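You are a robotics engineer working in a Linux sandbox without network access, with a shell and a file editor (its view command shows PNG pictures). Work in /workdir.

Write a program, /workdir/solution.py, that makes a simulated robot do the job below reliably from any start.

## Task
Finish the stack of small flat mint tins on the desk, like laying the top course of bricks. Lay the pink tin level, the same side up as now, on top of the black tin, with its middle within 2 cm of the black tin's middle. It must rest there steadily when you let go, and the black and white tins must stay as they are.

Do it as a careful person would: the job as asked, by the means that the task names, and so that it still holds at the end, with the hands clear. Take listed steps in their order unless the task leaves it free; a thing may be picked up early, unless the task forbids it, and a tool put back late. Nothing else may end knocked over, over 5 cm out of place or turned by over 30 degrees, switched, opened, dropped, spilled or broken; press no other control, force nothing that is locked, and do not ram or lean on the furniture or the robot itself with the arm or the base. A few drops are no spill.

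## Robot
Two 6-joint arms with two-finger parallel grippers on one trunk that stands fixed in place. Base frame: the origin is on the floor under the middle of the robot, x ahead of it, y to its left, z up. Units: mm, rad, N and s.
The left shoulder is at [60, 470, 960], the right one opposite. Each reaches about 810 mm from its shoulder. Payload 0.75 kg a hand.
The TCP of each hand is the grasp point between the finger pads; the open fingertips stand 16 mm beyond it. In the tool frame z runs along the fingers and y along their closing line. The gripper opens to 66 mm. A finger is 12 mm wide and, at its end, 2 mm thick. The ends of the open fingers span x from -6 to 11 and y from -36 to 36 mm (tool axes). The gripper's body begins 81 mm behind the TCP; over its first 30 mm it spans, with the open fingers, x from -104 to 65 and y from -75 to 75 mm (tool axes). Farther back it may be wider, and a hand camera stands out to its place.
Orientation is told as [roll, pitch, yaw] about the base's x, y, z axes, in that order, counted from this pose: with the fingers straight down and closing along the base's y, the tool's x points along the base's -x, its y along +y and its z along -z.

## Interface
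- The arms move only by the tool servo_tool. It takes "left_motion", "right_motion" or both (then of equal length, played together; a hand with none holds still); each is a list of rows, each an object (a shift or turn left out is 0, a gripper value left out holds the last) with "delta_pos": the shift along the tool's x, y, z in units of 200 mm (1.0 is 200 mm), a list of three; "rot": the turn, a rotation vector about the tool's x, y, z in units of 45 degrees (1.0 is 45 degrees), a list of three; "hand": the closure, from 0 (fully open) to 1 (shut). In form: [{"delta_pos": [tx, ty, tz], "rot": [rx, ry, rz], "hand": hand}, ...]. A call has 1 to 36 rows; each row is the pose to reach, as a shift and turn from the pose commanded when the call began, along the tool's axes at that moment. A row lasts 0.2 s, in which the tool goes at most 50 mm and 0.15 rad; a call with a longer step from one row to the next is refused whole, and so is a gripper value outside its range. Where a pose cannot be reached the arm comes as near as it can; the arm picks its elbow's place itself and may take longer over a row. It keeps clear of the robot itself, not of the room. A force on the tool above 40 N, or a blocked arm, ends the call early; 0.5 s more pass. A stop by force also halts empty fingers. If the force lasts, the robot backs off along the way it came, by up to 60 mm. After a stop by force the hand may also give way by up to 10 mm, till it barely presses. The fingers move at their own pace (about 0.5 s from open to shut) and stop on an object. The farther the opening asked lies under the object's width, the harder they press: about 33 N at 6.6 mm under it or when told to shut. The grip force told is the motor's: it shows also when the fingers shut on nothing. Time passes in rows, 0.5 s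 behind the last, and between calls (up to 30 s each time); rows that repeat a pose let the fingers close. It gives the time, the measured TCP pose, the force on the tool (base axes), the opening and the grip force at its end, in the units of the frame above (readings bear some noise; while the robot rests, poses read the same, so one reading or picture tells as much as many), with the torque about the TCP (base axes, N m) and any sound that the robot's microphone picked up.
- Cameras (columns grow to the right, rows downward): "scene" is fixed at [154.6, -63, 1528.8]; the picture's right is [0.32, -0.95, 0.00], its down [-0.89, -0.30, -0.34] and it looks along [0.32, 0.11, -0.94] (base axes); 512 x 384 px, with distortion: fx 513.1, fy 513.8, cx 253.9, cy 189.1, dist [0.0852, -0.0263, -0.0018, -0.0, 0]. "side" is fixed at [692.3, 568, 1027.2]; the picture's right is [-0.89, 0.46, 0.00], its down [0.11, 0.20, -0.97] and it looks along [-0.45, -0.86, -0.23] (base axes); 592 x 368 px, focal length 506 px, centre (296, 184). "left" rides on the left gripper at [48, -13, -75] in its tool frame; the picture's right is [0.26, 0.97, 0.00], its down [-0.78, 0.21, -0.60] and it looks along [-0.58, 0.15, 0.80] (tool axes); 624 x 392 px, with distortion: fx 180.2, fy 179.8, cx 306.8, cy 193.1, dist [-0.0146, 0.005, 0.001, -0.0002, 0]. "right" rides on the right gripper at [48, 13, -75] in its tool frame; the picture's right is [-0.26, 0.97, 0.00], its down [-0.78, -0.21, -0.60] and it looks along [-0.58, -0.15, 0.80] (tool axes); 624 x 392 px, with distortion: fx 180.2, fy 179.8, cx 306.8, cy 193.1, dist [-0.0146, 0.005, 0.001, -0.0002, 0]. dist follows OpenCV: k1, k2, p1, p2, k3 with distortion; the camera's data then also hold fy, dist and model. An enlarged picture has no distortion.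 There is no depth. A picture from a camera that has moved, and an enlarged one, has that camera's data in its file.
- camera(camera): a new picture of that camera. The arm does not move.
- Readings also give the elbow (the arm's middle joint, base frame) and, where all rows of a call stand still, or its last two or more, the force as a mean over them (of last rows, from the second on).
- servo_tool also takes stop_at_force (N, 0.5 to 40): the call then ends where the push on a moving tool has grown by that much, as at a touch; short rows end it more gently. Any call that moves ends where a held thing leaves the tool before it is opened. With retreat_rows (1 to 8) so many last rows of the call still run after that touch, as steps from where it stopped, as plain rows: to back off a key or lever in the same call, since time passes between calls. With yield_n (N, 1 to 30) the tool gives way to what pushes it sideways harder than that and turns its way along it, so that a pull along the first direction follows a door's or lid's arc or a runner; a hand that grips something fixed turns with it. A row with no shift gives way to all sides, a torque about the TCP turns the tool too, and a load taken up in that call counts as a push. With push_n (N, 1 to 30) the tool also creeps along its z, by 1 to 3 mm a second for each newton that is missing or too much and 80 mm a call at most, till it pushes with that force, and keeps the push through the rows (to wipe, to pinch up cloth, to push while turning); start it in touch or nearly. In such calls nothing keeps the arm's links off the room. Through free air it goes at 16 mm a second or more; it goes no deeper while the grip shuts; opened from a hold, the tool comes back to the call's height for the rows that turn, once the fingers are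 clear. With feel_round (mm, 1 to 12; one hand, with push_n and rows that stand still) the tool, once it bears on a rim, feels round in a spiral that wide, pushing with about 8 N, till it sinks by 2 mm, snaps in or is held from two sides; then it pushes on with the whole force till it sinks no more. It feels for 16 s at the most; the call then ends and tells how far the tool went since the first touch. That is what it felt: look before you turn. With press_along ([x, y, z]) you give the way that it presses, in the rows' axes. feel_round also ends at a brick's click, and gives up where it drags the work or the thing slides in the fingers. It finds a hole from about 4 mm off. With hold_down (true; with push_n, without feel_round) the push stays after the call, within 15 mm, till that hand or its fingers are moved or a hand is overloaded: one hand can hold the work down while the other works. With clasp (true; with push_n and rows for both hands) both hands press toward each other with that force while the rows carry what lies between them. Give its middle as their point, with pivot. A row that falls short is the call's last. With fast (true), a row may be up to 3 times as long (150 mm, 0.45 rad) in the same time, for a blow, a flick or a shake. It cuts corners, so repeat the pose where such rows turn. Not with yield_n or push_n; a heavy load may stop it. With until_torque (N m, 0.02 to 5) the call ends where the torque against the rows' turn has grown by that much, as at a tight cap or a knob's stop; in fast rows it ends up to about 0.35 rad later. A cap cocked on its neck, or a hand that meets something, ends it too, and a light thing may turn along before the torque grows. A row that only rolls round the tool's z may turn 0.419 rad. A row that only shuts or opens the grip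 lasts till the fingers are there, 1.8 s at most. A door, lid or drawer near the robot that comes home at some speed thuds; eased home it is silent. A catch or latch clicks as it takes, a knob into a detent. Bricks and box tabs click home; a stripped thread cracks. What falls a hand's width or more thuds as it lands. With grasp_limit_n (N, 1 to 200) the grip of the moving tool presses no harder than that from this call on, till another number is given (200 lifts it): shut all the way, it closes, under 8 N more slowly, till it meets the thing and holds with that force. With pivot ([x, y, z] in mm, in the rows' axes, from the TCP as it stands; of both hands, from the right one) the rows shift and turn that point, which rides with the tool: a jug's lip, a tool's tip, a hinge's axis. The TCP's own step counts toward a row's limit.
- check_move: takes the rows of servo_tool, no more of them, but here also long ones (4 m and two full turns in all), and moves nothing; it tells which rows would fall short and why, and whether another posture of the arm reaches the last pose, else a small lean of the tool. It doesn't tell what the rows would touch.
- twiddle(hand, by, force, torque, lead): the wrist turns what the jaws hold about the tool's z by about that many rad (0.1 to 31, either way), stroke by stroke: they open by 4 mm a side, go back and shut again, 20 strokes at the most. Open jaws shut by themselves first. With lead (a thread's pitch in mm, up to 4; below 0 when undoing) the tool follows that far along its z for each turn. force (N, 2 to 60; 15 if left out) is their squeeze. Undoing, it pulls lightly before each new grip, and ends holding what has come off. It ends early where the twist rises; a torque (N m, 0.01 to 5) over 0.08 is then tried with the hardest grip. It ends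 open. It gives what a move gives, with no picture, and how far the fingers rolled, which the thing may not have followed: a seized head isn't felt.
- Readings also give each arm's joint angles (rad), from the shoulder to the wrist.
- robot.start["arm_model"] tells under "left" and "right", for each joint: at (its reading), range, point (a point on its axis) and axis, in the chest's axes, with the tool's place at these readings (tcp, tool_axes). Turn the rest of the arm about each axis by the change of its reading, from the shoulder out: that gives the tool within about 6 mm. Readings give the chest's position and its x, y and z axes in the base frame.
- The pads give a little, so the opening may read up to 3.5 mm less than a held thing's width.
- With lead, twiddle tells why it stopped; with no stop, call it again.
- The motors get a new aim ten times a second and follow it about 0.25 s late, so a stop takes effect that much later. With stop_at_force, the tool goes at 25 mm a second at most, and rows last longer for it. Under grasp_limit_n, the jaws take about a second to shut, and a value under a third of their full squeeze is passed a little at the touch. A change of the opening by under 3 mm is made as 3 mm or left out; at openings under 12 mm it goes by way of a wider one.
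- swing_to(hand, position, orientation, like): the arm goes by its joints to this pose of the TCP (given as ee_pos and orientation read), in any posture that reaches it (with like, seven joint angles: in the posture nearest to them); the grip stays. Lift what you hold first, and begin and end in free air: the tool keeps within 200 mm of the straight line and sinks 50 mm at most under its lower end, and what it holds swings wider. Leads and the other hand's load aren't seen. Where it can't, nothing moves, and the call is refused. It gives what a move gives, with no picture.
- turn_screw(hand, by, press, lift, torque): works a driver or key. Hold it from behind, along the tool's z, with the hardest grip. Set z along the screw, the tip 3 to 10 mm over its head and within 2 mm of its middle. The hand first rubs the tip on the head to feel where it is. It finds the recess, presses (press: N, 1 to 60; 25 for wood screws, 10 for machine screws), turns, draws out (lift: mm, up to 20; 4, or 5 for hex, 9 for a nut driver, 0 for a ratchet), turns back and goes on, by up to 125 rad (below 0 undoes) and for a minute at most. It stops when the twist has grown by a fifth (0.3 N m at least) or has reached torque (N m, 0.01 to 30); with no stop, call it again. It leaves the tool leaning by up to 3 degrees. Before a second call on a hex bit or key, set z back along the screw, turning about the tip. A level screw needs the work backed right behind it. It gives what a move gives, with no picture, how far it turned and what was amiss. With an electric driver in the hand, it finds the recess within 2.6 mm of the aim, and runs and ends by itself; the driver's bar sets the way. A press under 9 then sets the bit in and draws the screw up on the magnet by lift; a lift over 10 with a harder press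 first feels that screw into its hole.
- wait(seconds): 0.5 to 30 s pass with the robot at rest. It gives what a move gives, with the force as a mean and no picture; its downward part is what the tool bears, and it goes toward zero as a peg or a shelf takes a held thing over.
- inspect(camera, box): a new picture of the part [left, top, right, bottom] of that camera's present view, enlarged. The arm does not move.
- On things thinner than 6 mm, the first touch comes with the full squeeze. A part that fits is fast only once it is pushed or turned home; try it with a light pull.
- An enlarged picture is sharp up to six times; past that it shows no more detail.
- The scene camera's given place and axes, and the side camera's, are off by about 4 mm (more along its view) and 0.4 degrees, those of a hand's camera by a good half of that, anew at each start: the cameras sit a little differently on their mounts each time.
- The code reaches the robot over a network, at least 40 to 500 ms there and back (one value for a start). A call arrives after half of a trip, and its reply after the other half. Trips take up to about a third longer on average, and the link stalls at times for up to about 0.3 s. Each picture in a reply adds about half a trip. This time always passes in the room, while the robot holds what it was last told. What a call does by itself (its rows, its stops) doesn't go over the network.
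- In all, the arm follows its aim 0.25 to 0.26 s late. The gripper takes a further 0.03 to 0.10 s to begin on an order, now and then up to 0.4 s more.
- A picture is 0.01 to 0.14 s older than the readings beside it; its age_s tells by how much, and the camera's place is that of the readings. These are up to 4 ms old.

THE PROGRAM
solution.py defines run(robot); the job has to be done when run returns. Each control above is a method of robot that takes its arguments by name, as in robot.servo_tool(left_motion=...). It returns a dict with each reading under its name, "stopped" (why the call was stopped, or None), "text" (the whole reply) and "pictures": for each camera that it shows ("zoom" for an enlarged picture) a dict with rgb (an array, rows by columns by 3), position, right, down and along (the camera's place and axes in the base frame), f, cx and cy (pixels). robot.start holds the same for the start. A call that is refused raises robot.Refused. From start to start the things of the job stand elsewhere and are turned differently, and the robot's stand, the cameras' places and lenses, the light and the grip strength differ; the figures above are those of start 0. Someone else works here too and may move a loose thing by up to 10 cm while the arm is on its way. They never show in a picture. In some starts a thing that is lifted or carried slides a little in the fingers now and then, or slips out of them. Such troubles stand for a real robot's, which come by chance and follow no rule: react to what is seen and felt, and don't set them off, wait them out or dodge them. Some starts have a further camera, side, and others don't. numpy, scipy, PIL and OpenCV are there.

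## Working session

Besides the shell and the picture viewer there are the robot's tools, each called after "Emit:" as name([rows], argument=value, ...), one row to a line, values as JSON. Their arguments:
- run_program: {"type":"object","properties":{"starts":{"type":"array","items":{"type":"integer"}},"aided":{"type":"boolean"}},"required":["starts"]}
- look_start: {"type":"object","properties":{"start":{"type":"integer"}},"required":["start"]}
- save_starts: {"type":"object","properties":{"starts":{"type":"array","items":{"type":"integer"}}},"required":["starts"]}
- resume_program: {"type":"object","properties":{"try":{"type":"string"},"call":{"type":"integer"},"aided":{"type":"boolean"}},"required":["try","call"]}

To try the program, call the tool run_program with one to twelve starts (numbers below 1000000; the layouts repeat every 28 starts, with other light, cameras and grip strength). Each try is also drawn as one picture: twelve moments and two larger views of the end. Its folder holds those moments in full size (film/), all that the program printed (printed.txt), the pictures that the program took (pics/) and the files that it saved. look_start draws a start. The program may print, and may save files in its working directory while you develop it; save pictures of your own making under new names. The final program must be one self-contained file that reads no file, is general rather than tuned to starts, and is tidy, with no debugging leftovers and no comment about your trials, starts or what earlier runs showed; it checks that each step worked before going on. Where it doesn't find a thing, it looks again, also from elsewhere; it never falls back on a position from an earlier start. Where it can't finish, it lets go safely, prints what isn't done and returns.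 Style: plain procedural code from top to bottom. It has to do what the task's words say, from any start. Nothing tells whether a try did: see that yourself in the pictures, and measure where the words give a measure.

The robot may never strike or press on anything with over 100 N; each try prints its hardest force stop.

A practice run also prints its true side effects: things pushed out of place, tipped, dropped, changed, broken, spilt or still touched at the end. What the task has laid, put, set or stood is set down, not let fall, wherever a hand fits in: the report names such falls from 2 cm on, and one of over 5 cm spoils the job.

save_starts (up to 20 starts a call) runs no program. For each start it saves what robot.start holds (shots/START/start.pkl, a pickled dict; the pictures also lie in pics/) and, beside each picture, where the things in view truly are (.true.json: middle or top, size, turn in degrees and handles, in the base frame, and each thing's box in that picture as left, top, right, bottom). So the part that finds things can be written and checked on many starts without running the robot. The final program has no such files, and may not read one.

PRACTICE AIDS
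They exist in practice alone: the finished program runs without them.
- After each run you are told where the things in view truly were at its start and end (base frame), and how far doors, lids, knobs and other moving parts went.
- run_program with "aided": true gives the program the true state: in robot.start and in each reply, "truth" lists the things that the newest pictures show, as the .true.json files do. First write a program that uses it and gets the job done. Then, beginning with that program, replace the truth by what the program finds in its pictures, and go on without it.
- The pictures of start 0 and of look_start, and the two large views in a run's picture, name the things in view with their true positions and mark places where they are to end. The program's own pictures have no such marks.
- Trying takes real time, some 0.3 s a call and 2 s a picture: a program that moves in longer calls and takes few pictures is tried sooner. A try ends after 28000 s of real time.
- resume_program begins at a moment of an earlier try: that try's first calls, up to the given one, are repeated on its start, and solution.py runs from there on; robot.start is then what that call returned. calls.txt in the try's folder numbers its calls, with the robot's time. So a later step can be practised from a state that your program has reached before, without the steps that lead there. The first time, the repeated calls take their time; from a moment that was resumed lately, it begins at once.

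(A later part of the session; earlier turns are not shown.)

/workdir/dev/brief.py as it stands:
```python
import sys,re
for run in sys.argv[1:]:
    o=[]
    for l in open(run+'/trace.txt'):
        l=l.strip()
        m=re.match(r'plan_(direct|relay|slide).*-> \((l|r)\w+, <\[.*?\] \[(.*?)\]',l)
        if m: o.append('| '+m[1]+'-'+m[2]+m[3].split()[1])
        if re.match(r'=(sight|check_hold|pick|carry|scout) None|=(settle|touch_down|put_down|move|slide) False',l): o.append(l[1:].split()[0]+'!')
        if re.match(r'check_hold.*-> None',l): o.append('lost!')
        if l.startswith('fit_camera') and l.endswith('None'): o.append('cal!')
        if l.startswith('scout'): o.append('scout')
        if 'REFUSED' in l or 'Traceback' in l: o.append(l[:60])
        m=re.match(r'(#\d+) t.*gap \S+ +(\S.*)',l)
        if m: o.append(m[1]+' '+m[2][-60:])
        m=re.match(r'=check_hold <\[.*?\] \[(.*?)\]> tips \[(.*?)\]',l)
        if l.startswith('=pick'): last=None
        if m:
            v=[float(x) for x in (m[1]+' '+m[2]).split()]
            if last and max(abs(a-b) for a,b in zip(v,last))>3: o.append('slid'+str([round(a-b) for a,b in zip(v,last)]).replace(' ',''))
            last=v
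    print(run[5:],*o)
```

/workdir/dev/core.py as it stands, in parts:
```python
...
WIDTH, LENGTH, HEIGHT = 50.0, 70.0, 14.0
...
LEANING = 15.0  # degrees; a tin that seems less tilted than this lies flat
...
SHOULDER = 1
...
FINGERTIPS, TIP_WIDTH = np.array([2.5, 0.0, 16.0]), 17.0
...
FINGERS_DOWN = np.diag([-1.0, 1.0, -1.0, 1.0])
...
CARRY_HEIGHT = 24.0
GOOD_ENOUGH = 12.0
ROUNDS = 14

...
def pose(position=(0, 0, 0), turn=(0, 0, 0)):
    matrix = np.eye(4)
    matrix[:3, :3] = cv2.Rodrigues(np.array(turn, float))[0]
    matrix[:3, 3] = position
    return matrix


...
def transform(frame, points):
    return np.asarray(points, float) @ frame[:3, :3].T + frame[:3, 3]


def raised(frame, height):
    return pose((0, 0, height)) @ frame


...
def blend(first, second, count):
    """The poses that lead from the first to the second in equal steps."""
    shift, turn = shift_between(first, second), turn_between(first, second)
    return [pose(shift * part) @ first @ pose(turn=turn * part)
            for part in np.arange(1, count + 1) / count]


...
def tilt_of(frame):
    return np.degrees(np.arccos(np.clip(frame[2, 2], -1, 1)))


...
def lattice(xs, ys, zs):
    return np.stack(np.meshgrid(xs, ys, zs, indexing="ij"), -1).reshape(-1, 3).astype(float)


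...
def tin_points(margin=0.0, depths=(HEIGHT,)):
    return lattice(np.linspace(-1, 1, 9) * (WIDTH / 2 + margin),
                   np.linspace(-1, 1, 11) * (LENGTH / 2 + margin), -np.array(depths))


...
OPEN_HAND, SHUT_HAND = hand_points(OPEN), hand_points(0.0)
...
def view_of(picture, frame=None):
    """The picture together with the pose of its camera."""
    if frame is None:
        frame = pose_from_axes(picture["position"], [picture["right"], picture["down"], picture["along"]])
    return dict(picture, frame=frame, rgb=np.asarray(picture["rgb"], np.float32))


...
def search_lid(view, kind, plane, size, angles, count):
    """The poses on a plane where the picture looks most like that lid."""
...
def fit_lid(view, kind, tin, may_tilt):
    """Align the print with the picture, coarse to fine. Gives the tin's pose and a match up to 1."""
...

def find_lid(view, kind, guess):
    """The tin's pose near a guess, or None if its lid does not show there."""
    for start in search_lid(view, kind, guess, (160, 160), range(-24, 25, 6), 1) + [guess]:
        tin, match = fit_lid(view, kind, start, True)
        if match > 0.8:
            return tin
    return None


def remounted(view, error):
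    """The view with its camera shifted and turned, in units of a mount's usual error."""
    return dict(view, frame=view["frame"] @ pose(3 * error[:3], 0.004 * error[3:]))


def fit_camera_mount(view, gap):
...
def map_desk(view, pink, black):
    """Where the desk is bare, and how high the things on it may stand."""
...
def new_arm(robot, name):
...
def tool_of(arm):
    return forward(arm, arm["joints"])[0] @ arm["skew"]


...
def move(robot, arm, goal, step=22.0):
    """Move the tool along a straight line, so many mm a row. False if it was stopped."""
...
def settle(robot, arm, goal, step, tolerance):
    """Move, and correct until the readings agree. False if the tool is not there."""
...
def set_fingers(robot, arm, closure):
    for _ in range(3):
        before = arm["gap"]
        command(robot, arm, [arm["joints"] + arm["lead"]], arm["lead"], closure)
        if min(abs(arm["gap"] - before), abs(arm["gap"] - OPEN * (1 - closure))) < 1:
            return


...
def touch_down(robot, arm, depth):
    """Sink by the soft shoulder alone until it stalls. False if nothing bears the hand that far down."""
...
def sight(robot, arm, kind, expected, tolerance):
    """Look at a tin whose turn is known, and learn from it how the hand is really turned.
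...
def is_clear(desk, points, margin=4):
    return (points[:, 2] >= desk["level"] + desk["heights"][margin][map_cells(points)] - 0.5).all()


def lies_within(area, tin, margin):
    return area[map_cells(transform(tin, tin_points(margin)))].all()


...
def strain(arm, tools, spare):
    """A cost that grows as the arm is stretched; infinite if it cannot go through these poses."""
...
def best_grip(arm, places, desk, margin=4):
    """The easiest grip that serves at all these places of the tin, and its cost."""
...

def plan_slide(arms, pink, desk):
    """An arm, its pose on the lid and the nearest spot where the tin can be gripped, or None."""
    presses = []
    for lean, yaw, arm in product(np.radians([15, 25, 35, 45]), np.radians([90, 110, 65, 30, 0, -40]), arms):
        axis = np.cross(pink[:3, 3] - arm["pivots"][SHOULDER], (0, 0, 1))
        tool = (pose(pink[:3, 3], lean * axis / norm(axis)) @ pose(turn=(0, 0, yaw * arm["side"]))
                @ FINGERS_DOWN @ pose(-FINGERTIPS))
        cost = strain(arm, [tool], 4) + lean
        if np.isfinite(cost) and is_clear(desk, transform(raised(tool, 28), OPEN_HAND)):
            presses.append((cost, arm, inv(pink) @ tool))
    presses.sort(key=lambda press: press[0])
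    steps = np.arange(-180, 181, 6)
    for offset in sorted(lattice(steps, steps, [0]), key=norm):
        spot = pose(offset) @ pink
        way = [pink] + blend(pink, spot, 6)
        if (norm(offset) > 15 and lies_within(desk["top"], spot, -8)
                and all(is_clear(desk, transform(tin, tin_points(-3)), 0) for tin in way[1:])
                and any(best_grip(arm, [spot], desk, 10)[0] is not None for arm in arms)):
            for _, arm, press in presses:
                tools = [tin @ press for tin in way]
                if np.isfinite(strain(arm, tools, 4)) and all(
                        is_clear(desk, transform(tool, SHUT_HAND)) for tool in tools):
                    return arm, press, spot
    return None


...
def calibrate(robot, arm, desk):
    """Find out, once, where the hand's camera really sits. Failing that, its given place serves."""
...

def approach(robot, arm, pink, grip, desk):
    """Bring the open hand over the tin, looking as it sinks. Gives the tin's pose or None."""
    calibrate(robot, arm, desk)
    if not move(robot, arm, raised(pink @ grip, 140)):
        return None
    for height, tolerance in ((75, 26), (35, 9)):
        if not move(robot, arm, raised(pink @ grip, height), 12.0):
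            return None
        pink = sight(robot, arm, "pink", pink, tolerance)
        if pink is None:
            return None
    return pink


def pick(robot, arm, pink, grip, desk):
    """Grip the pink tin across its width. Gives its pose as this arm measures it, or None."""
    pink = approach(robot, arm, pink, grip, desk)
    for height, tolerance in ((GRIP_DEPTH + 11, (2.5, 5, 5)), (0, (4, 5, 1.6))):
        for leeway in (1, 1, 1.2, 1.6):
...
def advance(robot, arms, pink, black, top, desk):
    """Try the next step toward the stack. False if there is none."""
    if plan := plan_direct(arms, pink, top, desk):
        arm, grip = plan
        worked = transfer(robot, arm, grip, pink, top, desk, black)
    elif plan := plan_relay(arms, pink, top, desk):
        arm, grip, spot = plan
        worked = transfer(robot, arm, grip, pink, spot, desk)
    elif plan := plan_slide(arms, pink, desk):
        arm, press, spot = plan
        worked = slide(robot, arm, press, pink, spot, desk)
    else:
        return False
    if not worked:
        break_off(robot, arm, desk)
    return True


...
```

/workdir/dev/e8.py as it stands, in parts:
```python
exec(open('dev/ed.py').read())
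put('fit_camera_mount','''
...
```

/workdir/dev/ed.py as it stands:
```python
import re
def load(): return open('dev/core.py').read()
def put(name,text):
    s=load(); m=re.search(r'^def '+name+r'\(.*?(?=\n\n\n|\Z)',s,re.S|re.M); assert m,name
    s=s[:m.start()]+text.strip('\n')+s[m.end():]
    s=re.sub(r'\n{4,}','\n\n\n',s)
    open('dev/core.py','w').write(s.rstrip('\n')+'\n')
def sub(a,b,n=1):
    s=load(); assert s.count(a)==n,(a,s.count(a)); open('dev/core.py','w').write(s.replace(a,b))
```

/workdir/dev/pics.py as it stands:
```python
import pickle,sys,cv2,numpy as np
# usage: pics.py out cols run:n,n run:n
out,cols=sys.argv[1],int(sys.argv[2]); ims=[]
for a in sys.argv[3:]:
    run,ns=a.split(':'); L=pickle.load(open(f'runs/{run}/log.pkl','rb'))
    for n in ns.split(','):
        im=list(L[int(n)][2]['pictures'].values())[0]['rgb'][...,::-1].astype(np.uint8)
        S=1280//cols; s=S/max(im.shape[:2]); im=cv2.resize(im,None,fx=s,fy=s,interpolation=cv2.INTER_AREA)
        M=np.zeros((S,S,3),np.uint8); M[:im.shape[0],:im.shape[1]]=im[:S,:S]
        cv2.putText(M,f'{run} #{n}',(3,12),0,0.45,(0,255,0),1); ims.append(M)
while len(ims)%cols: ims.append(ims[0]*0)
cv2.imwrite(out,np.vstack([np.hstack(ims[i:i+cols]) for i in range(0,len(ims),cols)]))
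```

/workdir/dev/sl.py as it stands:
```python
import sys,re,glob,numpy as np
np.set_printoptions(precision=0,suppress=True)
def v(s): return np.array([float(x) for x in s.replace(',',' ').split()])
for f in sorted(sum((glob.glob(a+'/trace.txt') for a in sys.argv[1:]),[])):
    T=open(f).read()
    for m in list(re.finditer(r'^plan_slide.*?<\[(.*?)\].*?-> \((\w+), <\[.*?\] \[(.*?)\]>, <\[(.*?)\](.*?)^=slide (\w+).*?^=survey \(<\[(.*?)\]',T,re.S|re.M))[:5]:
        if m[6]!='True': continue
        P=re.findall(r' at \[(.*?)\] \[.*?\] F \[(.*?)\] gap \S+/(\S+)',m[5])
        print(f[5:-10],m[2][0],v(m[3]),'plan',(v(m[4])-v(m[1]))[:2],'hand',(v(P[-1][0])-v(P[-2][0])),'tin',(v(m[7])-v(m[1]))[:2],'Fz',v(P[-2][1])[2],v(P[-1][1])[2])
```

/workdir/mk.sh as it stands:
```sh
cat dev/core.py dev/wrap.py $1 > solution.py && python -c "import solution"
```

```bash
cd /workdir && cp dev/core.py dev/core_v3.py && python dev/replay.py runs/013_start113 && cat > dev/e9.py <<'E'
exec(open('dev/ed.py').read())
put('find_lid','''
def find_lid(view, kind, guess):
    """The tin's pose near a guess, or None if its lid does not show there."""
    seeds = search_lid(view, kind, guess, (160, 160), range(-24, 25, 6), 1) + [guess]
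    seeds += [seeds[0] @ pose(turn=tilt * axis) for axis in np.eye(3)[:2] for tilt in (-0.5, 0.5)]
    best, highest = None, 0.8
    for seed in seeds:
        tin, match = fit_lid(view, kind, seed, True)
        if match > highest:
            best, highest = tin, match
        if match > 0.95:
            break
    return best
''')
put('plan_slide','''
def lid_touches(arms, pink):
    """Arms, each with a pose of its shut fingertips on the lid's middle, leaning toward the shoulder."""
    touches = []
    for lean, yaw, arm in product(np.radians([15, 25, 35, 45]), np.radians([90, 110, 65, 30, 0, -40]), arms):
        axis = np.cross(pink[:3, 3] - arm["pivots"][SHOULDER], (0, 0, 1))
        tool = (pose(pink[:3, 3], lean * axis / norm(axis)) @ pose(turn=(0, 0, yaw * arm["side"]))
                @ FINGERS_DOWN @ pose(-FINGERTIPS))
        touches.append((strain(arm, [tool], 4) + lean, arm, inv(pink) @ tool))
    touches.sort(key=lambda touch: touch[0])
    return [(arm, touch) for cost, arm, touch in touches if np.isfinite(cost)]


def behind(touch, heading):
    """The pose moved from the lid to just behind the tin, with the fingertips close above the desk."""
    touch = touch @ pose((0, 0, HEIGHT / 2))
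    points = transform(touch, SHUT_HAND)
    points = points[points[:, 2] < 0]
    back = WIDTH / 2
    while (np.abs(points - back * heading)[:, :2] < (WIDTH / 2, LENGTH / 2)).all(1).any():
        back += 1
    return pose(-(back + RUN_UP) * heading) @ touch


def can_slide(arm, first, offset, desk):
    """Whether the hand can come down to this pose and then go on by the offset."""
    tools = [first] + blend(first, pose(offset) @ first, 6)
    return (np.isfinite(strain(arm, tools, 4)) and is_clear(desk, transform(raised(first, 28), OPEN_HAND))
            and all(is_clear(desk, transform(tool, SHUT_HAND)) for tool in tools))


def plan_slide(arms, pink, desk):
    """An arm, its pose at the tin and the stroke that bring the tin to where it can be gripped, or None.

    The tin is pushed from behind if the hand can get there, and otherwise drawn by its lid.
    """
    touches = lid_touches(arms, pink)
    steps = np.arange(-180, 181, 6)
    drawn = None
    for offset in sorted(lattice(steps, steps, [0]), key=norm):
        if drawn and norm(offset) > norm(drawn[2]) + 60:
            break
        spot = pose(offset) @ pink
        if not (norm(offset) > 15 and lies_within(desk["top"], spot, -8)
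                and all(is_clear(desk, transform(tin, tin_points(-3)), 0) for tin in blend(pink, spot, 6))
                and any(best_grip(arm, [spot], desk, 10)[0] is not None for arm in arms)):
            continue
        heading = offset @ pink[:3, :3] / norm(offset)
        pushable = tilt_of(pink) < LEANING and np.abs(heading).max() > 0.93
        stroke = offset * (1 + RUN_UP / norm(offset))
        for arm, touch in touches:
            if pushable and can_slide(arm, pink @ behind(touch, heading), stroke, desk):
                return arm, behind(touch, heading), stroke
            if not drawn and can_slide(arm, pink @ touch, offset, desk):
                drawn = arm, touch, offset
    return drawn
''')
put('slide','''
def slide(robot, arm, touch, pink, stroke, desk):
    """Shift the tin over the desk with the shut fingertips, which stand behind it or rest on its lid."""
    pink = approach(robot, arm, pink, touch, desk)
    if pink is None:
        return False
    set_fingers(robot, arm, 1.0)
    if not settle(robot, arm, raised(pink @ touch, 10), 5.0, 3.0):
        return False
    if transform(touch, FINGERTIPS)[2] < -1:
        return (settle(robot, arm, pink @ touch, 3.0, 2.5)
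                and move(robot, arm, pose(stroke) @ pink @ touch, 3.0))
    # Aiming a little under the lid keeps a light push on it all the way.
    return touch_down(robot, arm, 22) and move(robot, arm, raised(pose(stroke) @ tool_of(arm), -5), 3.0)
''')
sub('''        arm, press, spot = plan
        worked = slide(robot, arm, press, pink, spot, desk)''','''        arm, touch, stroke = plan
        worked = slide(robot, arm, touch, pink, stroke, desk)''')
sub('ROUNDS = 14','ROUNDS = 20')
sub('GOOD_ENOUGH = 12.0','RUN_UP = 7.0\nGOOD_ENOUGH = 12.0')
E
python dev/e9.py && cat > dev/k8.py <<'E'
import sys,glob,pickle,time,numpy as np,cv2
sys.path.insert(0,'dev'); import core as C
from scipy.spatial.transform import Rotation
np.set_printoptions(precision=0,suppress=True,linewidth=200)
class R: pass
for name,n,pic,fr,a,r,tr in pickle.load(open('runs/013_start113/fits.pkl','rb')):
    if name=='find_lid' and n>254:
        t=C.find_lid(C.view_of(pic,fr),*a); print(n,a[0],None if t is None else (t[:3,3],np.degrees(Rotation.from_matrix(t[:3,:3]).as_euler('xyz')),round(C.fit_lid(C.view_of(pic,fr),a[0],t,True)[1],2)))
for run in ['010_start4','009_start7']:
    L=pickle.load(open(f'runs/{run}/log.pkl','rb')); r=R(); r.start=L[0][2]
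    arms=[C.new_arm(r,h) for h in ('left','right')]
    name,n,pic,fr,a,_,tr=[x for x in pickle.load(open(f'runs/{run}/fits.pkl','rb')) if x[0]=='map_desk'][0]
    pink,black=a; d=C.map_desk(C.view_of(pic,fr),*a); top=C.raised(black,14); worst=0
    print(run,black[:3,3],'y from 310 to -130')
    for x in range(700,399,-20):
        row=''
        for y in range(310,-131,-20):
            p=pink.copy(); p[:2,3]=x,y
            if not C.is_clear(d,C.transform(p,C.tin_points()),0): row+='#'; continue
            if any(C.best_grip(m,[p],d)[0] is not None for m in arms): row+='.'; continue
            t=time.time(); s=C.plan_slide(arms,p,d); worst=max(worst,time.time()-t)
            row+='X' if s is None else 'p' if C.transform(s[1],C.FINGERTIPS)[2]<-1 else 'd'
        print(x,row)
    print('worst',worst)
E
export OMP_NUM_THREADS=1 OPENBLAS_NUM_THREADS=1; python dev/k8.py
```

```text
[78]
257 pink (array([478., -28., 757.]), array([-50.,   0., 177.]), np.float64(0.98))
258 black (array([474., -91., 744.]), array([   0.,   -0., -180.]), np.float64(1.0))
261 pink (array([-46.,  -0.,  36.]), array([-169.,   -6.,  -96.]), np.float64(0.86))
263 pink (array([-20.,  -5.,  28.]), array([-180.,  -10.,  -94.]), np.float64(0.71))
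267 pink (array([478., -24., 741.]), array([ 27.,  -1., 178.]), np.float64(0.99))
268 black (array([474., -91., 744.]), array([   0.,   -0., -180.]), np.float64(1.0))
010_start4 [480. -85. 749.] y from 310 to -130
700 d#####XXXXdXX#######Xdd
680 p#####XXXXddX#######ddd
660 p######dddddd#######ddp
640 .######dddppd#######dpp
620 .#####ppppppp#######ppp
600 ..pppppp..ppp#######pp.
580 ...pppp.....pp#####p...
560 ..............pppp.....
540 ................pppppp.
520 .................######
500 .................######
480 .................######
460 .................######
440 .................######
420 ..................pppp.
400 .......................
worst 5.570146322250366
009_start7 [534. -83. 756.] y from 310 to -130
700 p#####dddddXX#######Xdd
680 p#####ddddddd#######ddd
660 p###ppppppddd#######ddd
640 ...pppppppppd#######ddp
620 .....ppppppppp####dddpp
600 ..........pppppddddppp.
580 ............ppppd######
560 ..............ppp######
540 .................######
520 .................######
500 .................######
480 ..................pppp.
460 ...................pp..
440 .......................
420 .......................
400 .......................
worst 2.4946253299713135
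```

```bash
cd /workdir && python - <<'E'
exec(open('dev/ed.py').read())
sub('''        if match > 0.95:
            break
''','''        # From afar two tilts look much alike, so a tilted fit is weighed against all others.
        if match > 0.95 and tilt_of(inv(guess) @ tin) < LEANING:
            break
''')
E
cat > dev/k9.py <<'E'
import sys,pickle,numpy as np
sys.path.insert(0,'dev'); import core as C
from scipy.spatial.transform import Rotation
for run,N in (('013_start113',257),('013_start113',267),('011_start38',31),('011_start23',100),('012_start26',59)):
  for name,n,pic,fr,a,r,tr in pickle.load(open(f'runs/{run}/fits.pkl','rb')):
    if name=='find_lid' and n==N:
        v=C.view_of(pic,fr); s=C.search_lid(v,a[0],a[1],(160,160),range(-24,25,6),1)[0]; o=[]
        for seed in [s]+[s@C.pose(turn=t*ax) for ax in np.eye(3)[:2] for t in (-.5,.5)]:
            t,m=C.fit_lid(v,a[0],seed,True); o.append('%.0f:%.3f'%(np.degrees(Rotation.from_matrix(t[:3,:3]).as_euler('xyz'))[0],m))
        print(run,n,*o)
E
python dev/k9.py; sh mk.sh && echo built
```

```text
013_start113 257 -34:0.833 -50:0.986 27:0.990 10:0.789 -31:0.823
013_start113 267 -38:0.861 -34:0.835 27:0.990 8:0.792 -31:0.825
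011_start38 31 27:0.986 -45:0.985 27:0.986 27:0.989 27:0.989
011_start23 100 28:0.991 -39:0.987 28:0.988 -33:0.953 -39:0.986
012_start26 59 30:0.991 -39:0.979 30:0.991 6:0.220 -39:0.978
built
```

```bash
cd /workdir && python - <<'E'
exec(open('dev/ed.py').read())
sub('best, highest = None, 0.8\n','best, highest = None, 0.88\n')
E
sh mk.sh && echo built
```

```text
built
```

Emit:
run_program(starts=[113,29,5,67], aided=true)

```text
start 113: the program ran to its end; ended at 110 s after 62 calls; force stops 0; side effects: none; picture: runs/015_start113/film.png
truly, at the start (base frame, mm): mint tin middle [545.0, -66.0, 732.0], turned 180.0 degrees; mint tin middle [480.0, -90.0, 746.0], turned 180.0 degrees; mint tin middle [480.0, -90.0, 732.0], turned 180.0 degrees; portable speaker volume dial middle [640.0, -19.0, 796.0], turned to 0.0 degrees (shut 0.0, open 180.0); portable speaker middle [680.0, -15.0, 754.0], turned -175.0 degrees; portable speaker power button middle [740.0, -10.0, 786.0], slid to -0.0 (shut 0.0, open 2.0)
truly, at the end (base frame, mm): mint tin middle [479.0, -89.0, 760.0], turned -180.0 degrees; mint tin middle [480.0, -89.0, 746.0], turned 180.0 degrees; hair clip jaw middle [401.0, 610.0, 732.0], turned to -0.0 degrees (shut 0.0, open 30.0); hair clip middle [400.0, 610.0, 728.0], turned -150.0 degrees; drinking bottle middle [490.0, 650.0, 806.0], turned 180.0 degrees; takeaway cup middle [410.0, 770.0, 805.0], turned 180.0 degrees
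truly, parts that move: portable speaker volume dial turns from 0 (shut) to 180 (open) degrees: 0 at the start, 0 to 0 on the way, 0 at the end; portable speaker power button slides from 0 (shut) to 2 (open) mm: -0 at the start, -0 to -0 on the way, -0 at the end; hair clip jaw turns from 0 (shut) to 30 (open) degrees: -0 at the start, -0 to -0 on the way, -0 at the end
Done: the pink tin lies on the black tin.

start 29: the program ran to its end; ended at 112 s after 59 calls; force stops 0; side effects: none; picture: runs/015_start29/film.png
truly, at the start (base frame, mm): mint tin middle [545.0, -66.0, 732.0], turned 180.0 degrees; mint tin middle [480.0, -90.0, 746.0], turned 180.0 degrees; mint tin middle [480.0, -90.0, 732.0], turned 180.0 degrees; portable speaker volume dial middle [640.0, -19.0, 796.0], turned to 0.0 degrees (shut 0.0, open 180.0); portable speaker middle [680.0, -15.0, 754.0], turned -175.0 degrees; portable speaker power button middle [740.0, -10.0, 786.0], slid to -0.0 (shut 0.0, open 2.0); computer mouse middle [680.0, 250.0, 746.0], turned -160.0 degrees
truly, at the end (base frame, mm): mint tin middle [478.0, -91.0, 760.0], turned -180.0 degrees; mint tin middle [480.0, -90.0, 746.0], turned 180.0 degrees; bottle cap middle [490.0, 650.0, 876.0], turned 180.0 degrees; hair clip jaw middle [401.0, 610.0, 732.0], turned to -0.0 degrees (shut 0.0, open 30.0); hair clip middle [400.0, 610.0, 728.0], turned -150.0 degrees; drinking bottle middle [490.0, 650.0, 806.0], turned 180.0 degrees; cup lid middle [410.0, 770.0, 894.0], turned 180.0 degrees; takeaway cup middle [410.0, 770.0, 805.0], turned 180.0 degrees
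truly, parts that move: portable speaker volume dial turns from 0 (shut) to 180 (open) degrees: 0 at the start, 0 to 0 on the way, 0 at the end; portable speaker power button slides from 0 (shut) to 2 (open) mm: -0 at the start, -0 to -0 on the way, -0 at the end; hair clip jaw turns from 0 (shut) to 30 (open) degrees: -0 at the start, -0 to -0 on the way, -0 at the end
Done: the pink tin lies on the black tin.

start 5: the program ran to its end; ended at 247 s after 126 calls; force stops 0; side effects: none; picture: runs/015_start5/film.png
truly, at the start (base frame, mm): mint tin middle [602.0, 166.0, 732.0], turned 180.0 degrees; mint tin middle [530.0, -90.0, 746.0], turned 180.0 degrees; mint tin middle [530.0, -90.0, 732.0], turned 180.0 degrees; portable speaker volume dial middle [690.0, -19.0, 796.0], turned to 0.0 degrees (shut 0.0, open 180.0); portable speaker middle [730.0, -15.0, 754.0], turned -175.0 degrees; computer mouse middle [730.0, 250.0, 746.0], turned -160.0 degrees; portable speaker power button middle [790.0, -10.0, 786.0], slid to -0.0 (shut 0.0, open 2.0)
truly, at the end (base frame, mm): mint tin middle [526.0, -90.0, 760.0], turned -180.0 degrees; mint tin middle [530.0, -90.0, 746.0], turned -180.0 degrees; hair clip jaw middle [451.0, 610.0, 732.0], turned to -0.0 degrees (shut 0.0, open 30.0); hair clip middle [450.0, 610.0, 728.0], turned -150.0 degrees; drinking bottle middle [540.0, 650.0, 806.0], turned 180.0 degrees; cup lid middle [460.0, 770.0, 894.0], turned 180.0 degrees
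truly, parts that move: portable speaker volume dial turns from 0 (shut) to 180 (open) degrees: 0 at the start, 0 to 0 on the way, 0 at the end; portable speaker power button slides from 0 (shut) to 2 (open) mm: -0 at the start, -0 to -0 on the way, -0 at the end; hair clip jaw turns from 0 (shut) to 30 (open) degrees: -0 at the start, -0 to -0 on the way, -0 at the end; laptop lid turns from 0 (shut) to 115 (open) degrees: -0 at the start, -0 to -0 on the way, -0 at the end
Done: the pink tin lies on the black tin.

start 67: the program ran to its end; ended at 139 s after 86 calls; force stops 0; side effects: none; picture: runs/015_start67/film.png
truly, at the start (base frame, mm): mint tin middle [589.0, 141.0, 732.0], turned 180.0 degrees; mint tin middle [530.0, -90.0, 746.0], turned 180.0 degrees; mint tin middle [530.0, -90.0, 732.0], turned 180.0 degrees; portable speaker volume dial middle [690.0, -19.0, 796.0], turned to 0.0 degrees (shut 0.0, open 180.0); portable speaker middle [730.0, -15.0, 754.0], turned -175.0 degrees; computer mouse middle [730.0, 250.0, 746.0], turned -160.0 degrees; mouse mat middle [740.0, 220.0, 726.0], turned -176.0 degrees
truly, at the end (base frame, mm): mint tin middle [531.0, -91.0, 760.0], turned 180.0 degrees; mint tin middle [530.0, -90.0, 746.0], turned 180.0 degrees; bottle cap middle [540.0, 650.0, 876.0], turned 180.0 degrees; hair clip jaw middle [451.0, 610.0, 732.0], turned to -0.0 degrees (shut 0.0, open 30.0); hair clip middle [450.0, 610.0, 728.0], turned -150.0 degrees; drinking bottle middle [540.0, 650.0, 806.0], turned 180.0 degrees; cup lid middle [460.0, 770.0, 894.0], turned 180.0 degrees
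truly, parts that move: portable speaker volume dial turns from 0 (shut) to 180 (open) degrees: 0 at the start, 0 to 0 on the way, 0 at the end; hair clip jaw turns from 0 (shut) to 30 (open) degrees: -0 at the start, -0 to -0 on the way, -0 at the end; portable speaker power button slides from 0 (shut) to 2 (open) mm: -0 at the start, -0 to -0 on the way, -0 at the end; laptop lid turns from 0 (shut) to 115 (open) degrees: -0 at the start, -0 to -0 on the way, -0 at the end
Done: the pink tin lies on the black tin.
```

```bash
cd /workdir && sed -i "s/m\[2\]\[-60:\])/('SLIP' if 'left the tool' in m[2] else m[2][:50]))/" dev/brief.py && python dev/brief.py runs/015_*; python dev/sl.py 'runs/015*'; for r in runs/015_*; do grep -E "#[0-9]+ camera" $r/trace.txt | sed -E 's/.*\} //; s/\.0//g; s/, 7[0-9]+\]/]/g' | tr '\n' ' '; echo; done
```

```text
015_start113 | slide-r15.8 | direct-r30.
015_start29 | slide-r15.5 | direct-r35.
015_start5 | slide-l11.9 sight! slide! | slide-l11.9 sight! slide! | slide-l11.9 sight! slide! | slide-l11.9 sight! slide! | slide-l11.9 | relay-l25. | direct-r35.
015_start67 | relay-l35. | direct-r35. cal! slid[1,2,0,0,0,4] slid[0,3,0,0,0,3]
Still running in the background as job /tmp/bash_jobs.1000/ce45dba51899 (pid 5003).
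```

```bash
kill -- -$(cat /tmp/bash_jobs.1000/ce45dba51899/pid); cd /workdir; for r in runs/015_*; do grep -E "#[0-9]+ camera" $r/trace.txt | sed -E 's/.*\} //; s/\.0//g; s/, 7[0-9]+\]/]/g; s/\), \(.*//' | tr '\n' ' '; grep ^plan_slide $r/trace.txt | grep -oE "\[[-0-9. ]+\]\) " | tr '\n' ' '; echo; done; grep -B12 "=sight None" runs/015_start5/trace.txt | grep -E "inspect|=look|^ *sight| rows " | sed -E 's/ +/ /g; s/\{.*\}//; s/ F .*//' | cut -c1-110 | head -16
```

```text
[([545, -66], 180 [([560, -111], -171 [([479, -89], -180 [ 20.5 -54.6   0. ])  
[([545, -66], 180 [([561, -110], -172 [([478, -91], -180 [ 20.5 -54.6   0. ])  
[([602, 166], 180 [([602, 166], 180 [([602, 166], 180 [([602, 166], 180 [([602, 166], 180 [([586, 166], -178 [([458, 3], 180 [([526, -90], -180 [-25.   0.   0.])  [-25.   0.   0.])  [-25.   0.   0.])  [-25.   0.   0.])  [-25.   0.   0.])  
[([589, 141], 180 [([441, -43], 179 [([531, -91], 180 
 #9 t21.2 l rows 10 at [638.1, 172.5, 825.7] [-22.5 12. 87.8]
 sight left pink <[599.3 167.7 738.1] [ 0. 0. 180.]> 26
 #10 inspect  [([602.0, 166.0, 732.0], 180.0), ([530.0, -90.0, 746.0], 180.0)]
 =look None
 #17 t40.1 l rows 9 at [637.7, 169.4, 820.4] [-22.1 11.9 87.5]
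 sight left pink <[599.3 167.7 738.1] [ 0. 0. 180.]> 26
 #18 inspect  [([602.0, 166.0, 732.0], 180.0), ([530.0, -90.0, 746.0], 180.0)]
 =look None
 #25 t59.1 l rows 9 at [636.3, 168.9, 823.0] [-21.9 12.3 87.7]
 sight left pink <[599.3 167.7 738. ] [ 0. 0. 180.]> 26
 #26 inspect  [([602.0, 166.0, 732.0], 180.0), ([530.0, -90.0, 746.0], 180.0)]
 =look None
 #33 t77.9 l rows 8 at [636.3, 167.7, 824.2] [-22.5 12. 87.9]
 sight left pink <[599.3 167.7 738.2] [ 0. 0. 180.]> 26
 #34 inspect  [([602.0, 166.0, 732.0], 180.0), ([530.0, -90.0, 746.0], 180.0)]
 =look None
```

```bash
cd /workdir; python dev/pics.py v/a.png 3 015_start5:10,42,44 && python -c "
import cv2;cv2.imwrite('v/a.png',cv2.imread('v/a.png')[:270])"; grep -A4 -E "#(10|42|44) inspect" runs/015_start5/trace.txt | grep fit_lid | sed -E 's/.*-> //; s/ +/ /g'
```

```text
(<[-15.2 65.5 58.2] [ 11.1 -46.8 -104.5]>, 0.74)
(<[-15.3 65.5 58.2] [ 10.9 -46.7 -104.4]>, 0.74)
(<[-16.8 67.6 63.1] [ 10.4 -44.1 -101.8]>, 0.86)
(<[-15.5 68.3 62.8] [ -0.5 -44.9 -101.6]>, 0.73)
(<[-17.6 67.6 62.5] [ 14. -38.8 -100.8]>, 0.88)
(<[-17.6 67.5 62.3] [ 14.1 -39. -101. ]>, 0.88)
(<[-18.4 68.3 64.9] [ 15.1 -28.7 -95.3]>, 0.91)
(<[-14.8 66.3 58.5] [ 0.1 -46.3 -101.8]>, 0.76)
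(<[-1.7 49. 22.1] [ 13.7 -21.7 -88.6]>, 0.95)
```

View /workdir/v/a.png

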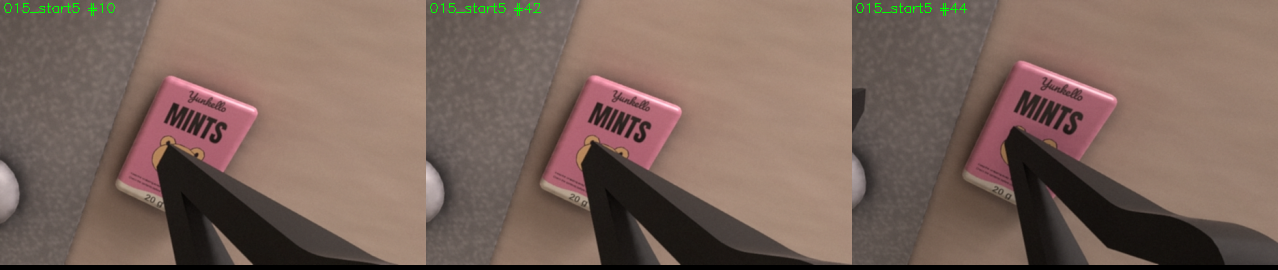

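```bash
cd /workdir && cat > dev/e10.py <<'E'
exec(open('dev/ed.py').read())
put('approach','''
def approach(robot, arm, pink, grip, desk):
    """Bring the open hand over the tin, looking as it sinks. Gives the tin's pose or None."""
    calibrate(robot, arm, desk)
    if not move(robot, arm, raised(pink @ grip, 140)):
        return None
    for heights, tolerance in (((75, 52), 26), ((35, 28), 9)):
        for height in heights:
            if not move(robot, arm, raised(pink @ grip, height), 12.0):
                return None
            seen = sight(robot, arm, "pink", pink, tolerance)
            if seen is not None:
                break
        else:
            return None
        pink = seen
    return pink
''')
sub('def lid_touches(arms, pink):','def lid_touches(arms, pink, desk):')
sub('''        touches.append((strain(arm, [tool], 4) + lean, arm, inv(pink) @ tool))
    touches.sort(key=lambda touch: touch[0])
    return [(arm, touch) for cost, arm, touch in touches if np.isfinite(cost)]''','''        cost = strain(arm, [tool], 4) + lean
        if np.isfinite(cost) and is_clear(desk, transform(raised(tool, 24), OPEN_HAND)):
            touches.append((cost, arm, inv(pink) @ tool))
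    return [touch[1:] for touch in sorted(touches, key=lambda touch: touch[0])]''')
put('can_slide','''
def can_slide(arm, first, stroke, desk):
    """Whether the shut hand can take this pose and go on by the stroke."""
    tools = [first] + blend(first, pose(stroke) @ first, 6)
    return (np.isfinite(strain(arm, tools, 4))
            and all(is_clear(desk, transform(tool, SHUT_HAND)) for tool in tools))
''')
sub('''    """An arm, its pose at the tin and the stroke that bring the tin to where it can be gripped, or None.

    The tin is pushed from behind if the hand can get there, and otherwise drawn by its lid.
    """
    touches = lid_touches(arms, pink)''','''    """How to shift the tin to where it can be gripped, or None.

    The tin is pushed from behind if the hand can get there, and otherwise drawn by its lid.
    Gives the arm, its pose on the lid, its pose behind the tin (or None) and the stroke.
    """
    touches = lid_touches(arms, pink, desk)''')
sub('norm(drawn[2])','norm(drawn[-1])')
sub('return arm, behind(touch, heading), stroke','return arm, touch, behind(touch, heading), stroke')
sub('drawn = arm, touch, offset','drawn = arm, touch, None, offset')
put('slide','''
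def slide(robot, arm, touch, push, stroke, pink, desk):
    """Shift the tin over the desk with the shut fingertips, which rest on its lid or stand behind it."""
    pink = approach(robot, arm, pink, touch, desk)
    if pink is None:
        return False
    set_fingers(robot, arm, 1.0)
    if push is None:
        # Aiming a little under the lid keeps a light load on it all the way.
        return (settle(robot, arm, raised(pink @ touch, 9), 5.0, 3.0) and touch_down(robot, arm, 22)
                and move(robot, arm, raised(pose(stroke) @ tool_of(arm), -5), 3.0))
    return (move(robot, arm, raised(pink @ push, 38), 8.0)
            and settle(robot, arm, raised(pink @ push, 14), 5.0, 3.0)
            and settle(robot, arm, pink @ push, 3.0, 2.5)
            and move(robot, arm, pose(stroke) @ pink @ push, 3.0))
''')
sub('''        arm, touch, stroke = plan
        worked = slide(robot, arm, touch, pink, stroke, desk)''','''        arm, touch, push, stroke = plan
        worked = slide(robot, arm, touch, push, stroke, pink, desk)''')
E
python dev/e10.py && sed -i "s/'p' if C.transform(s\[1\],C.FINGERTIPS)\[2\]<-1 else 'd'/'d' if s[2] is None else 'p'/; s/for run in \['010_start4','009_start7'\]/for run in ['009_start7']/" dev/k8.py && OMP_NUM_THREADS=1 timeout 500 python dev/k8.py | tail -16 | head -9 && sh mk.sh && echo built
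```

```text
680 p#####ddddddd#######ddd
660 p###ppppppddd#######ddd
640 ...pppppppppd#######ddp
620 .....ppppppppp####dddpp
600 ..........pppppddddppp.
580 ............ppppp######
560 ..............ppp######
540 .................######
520 .................######
built
```

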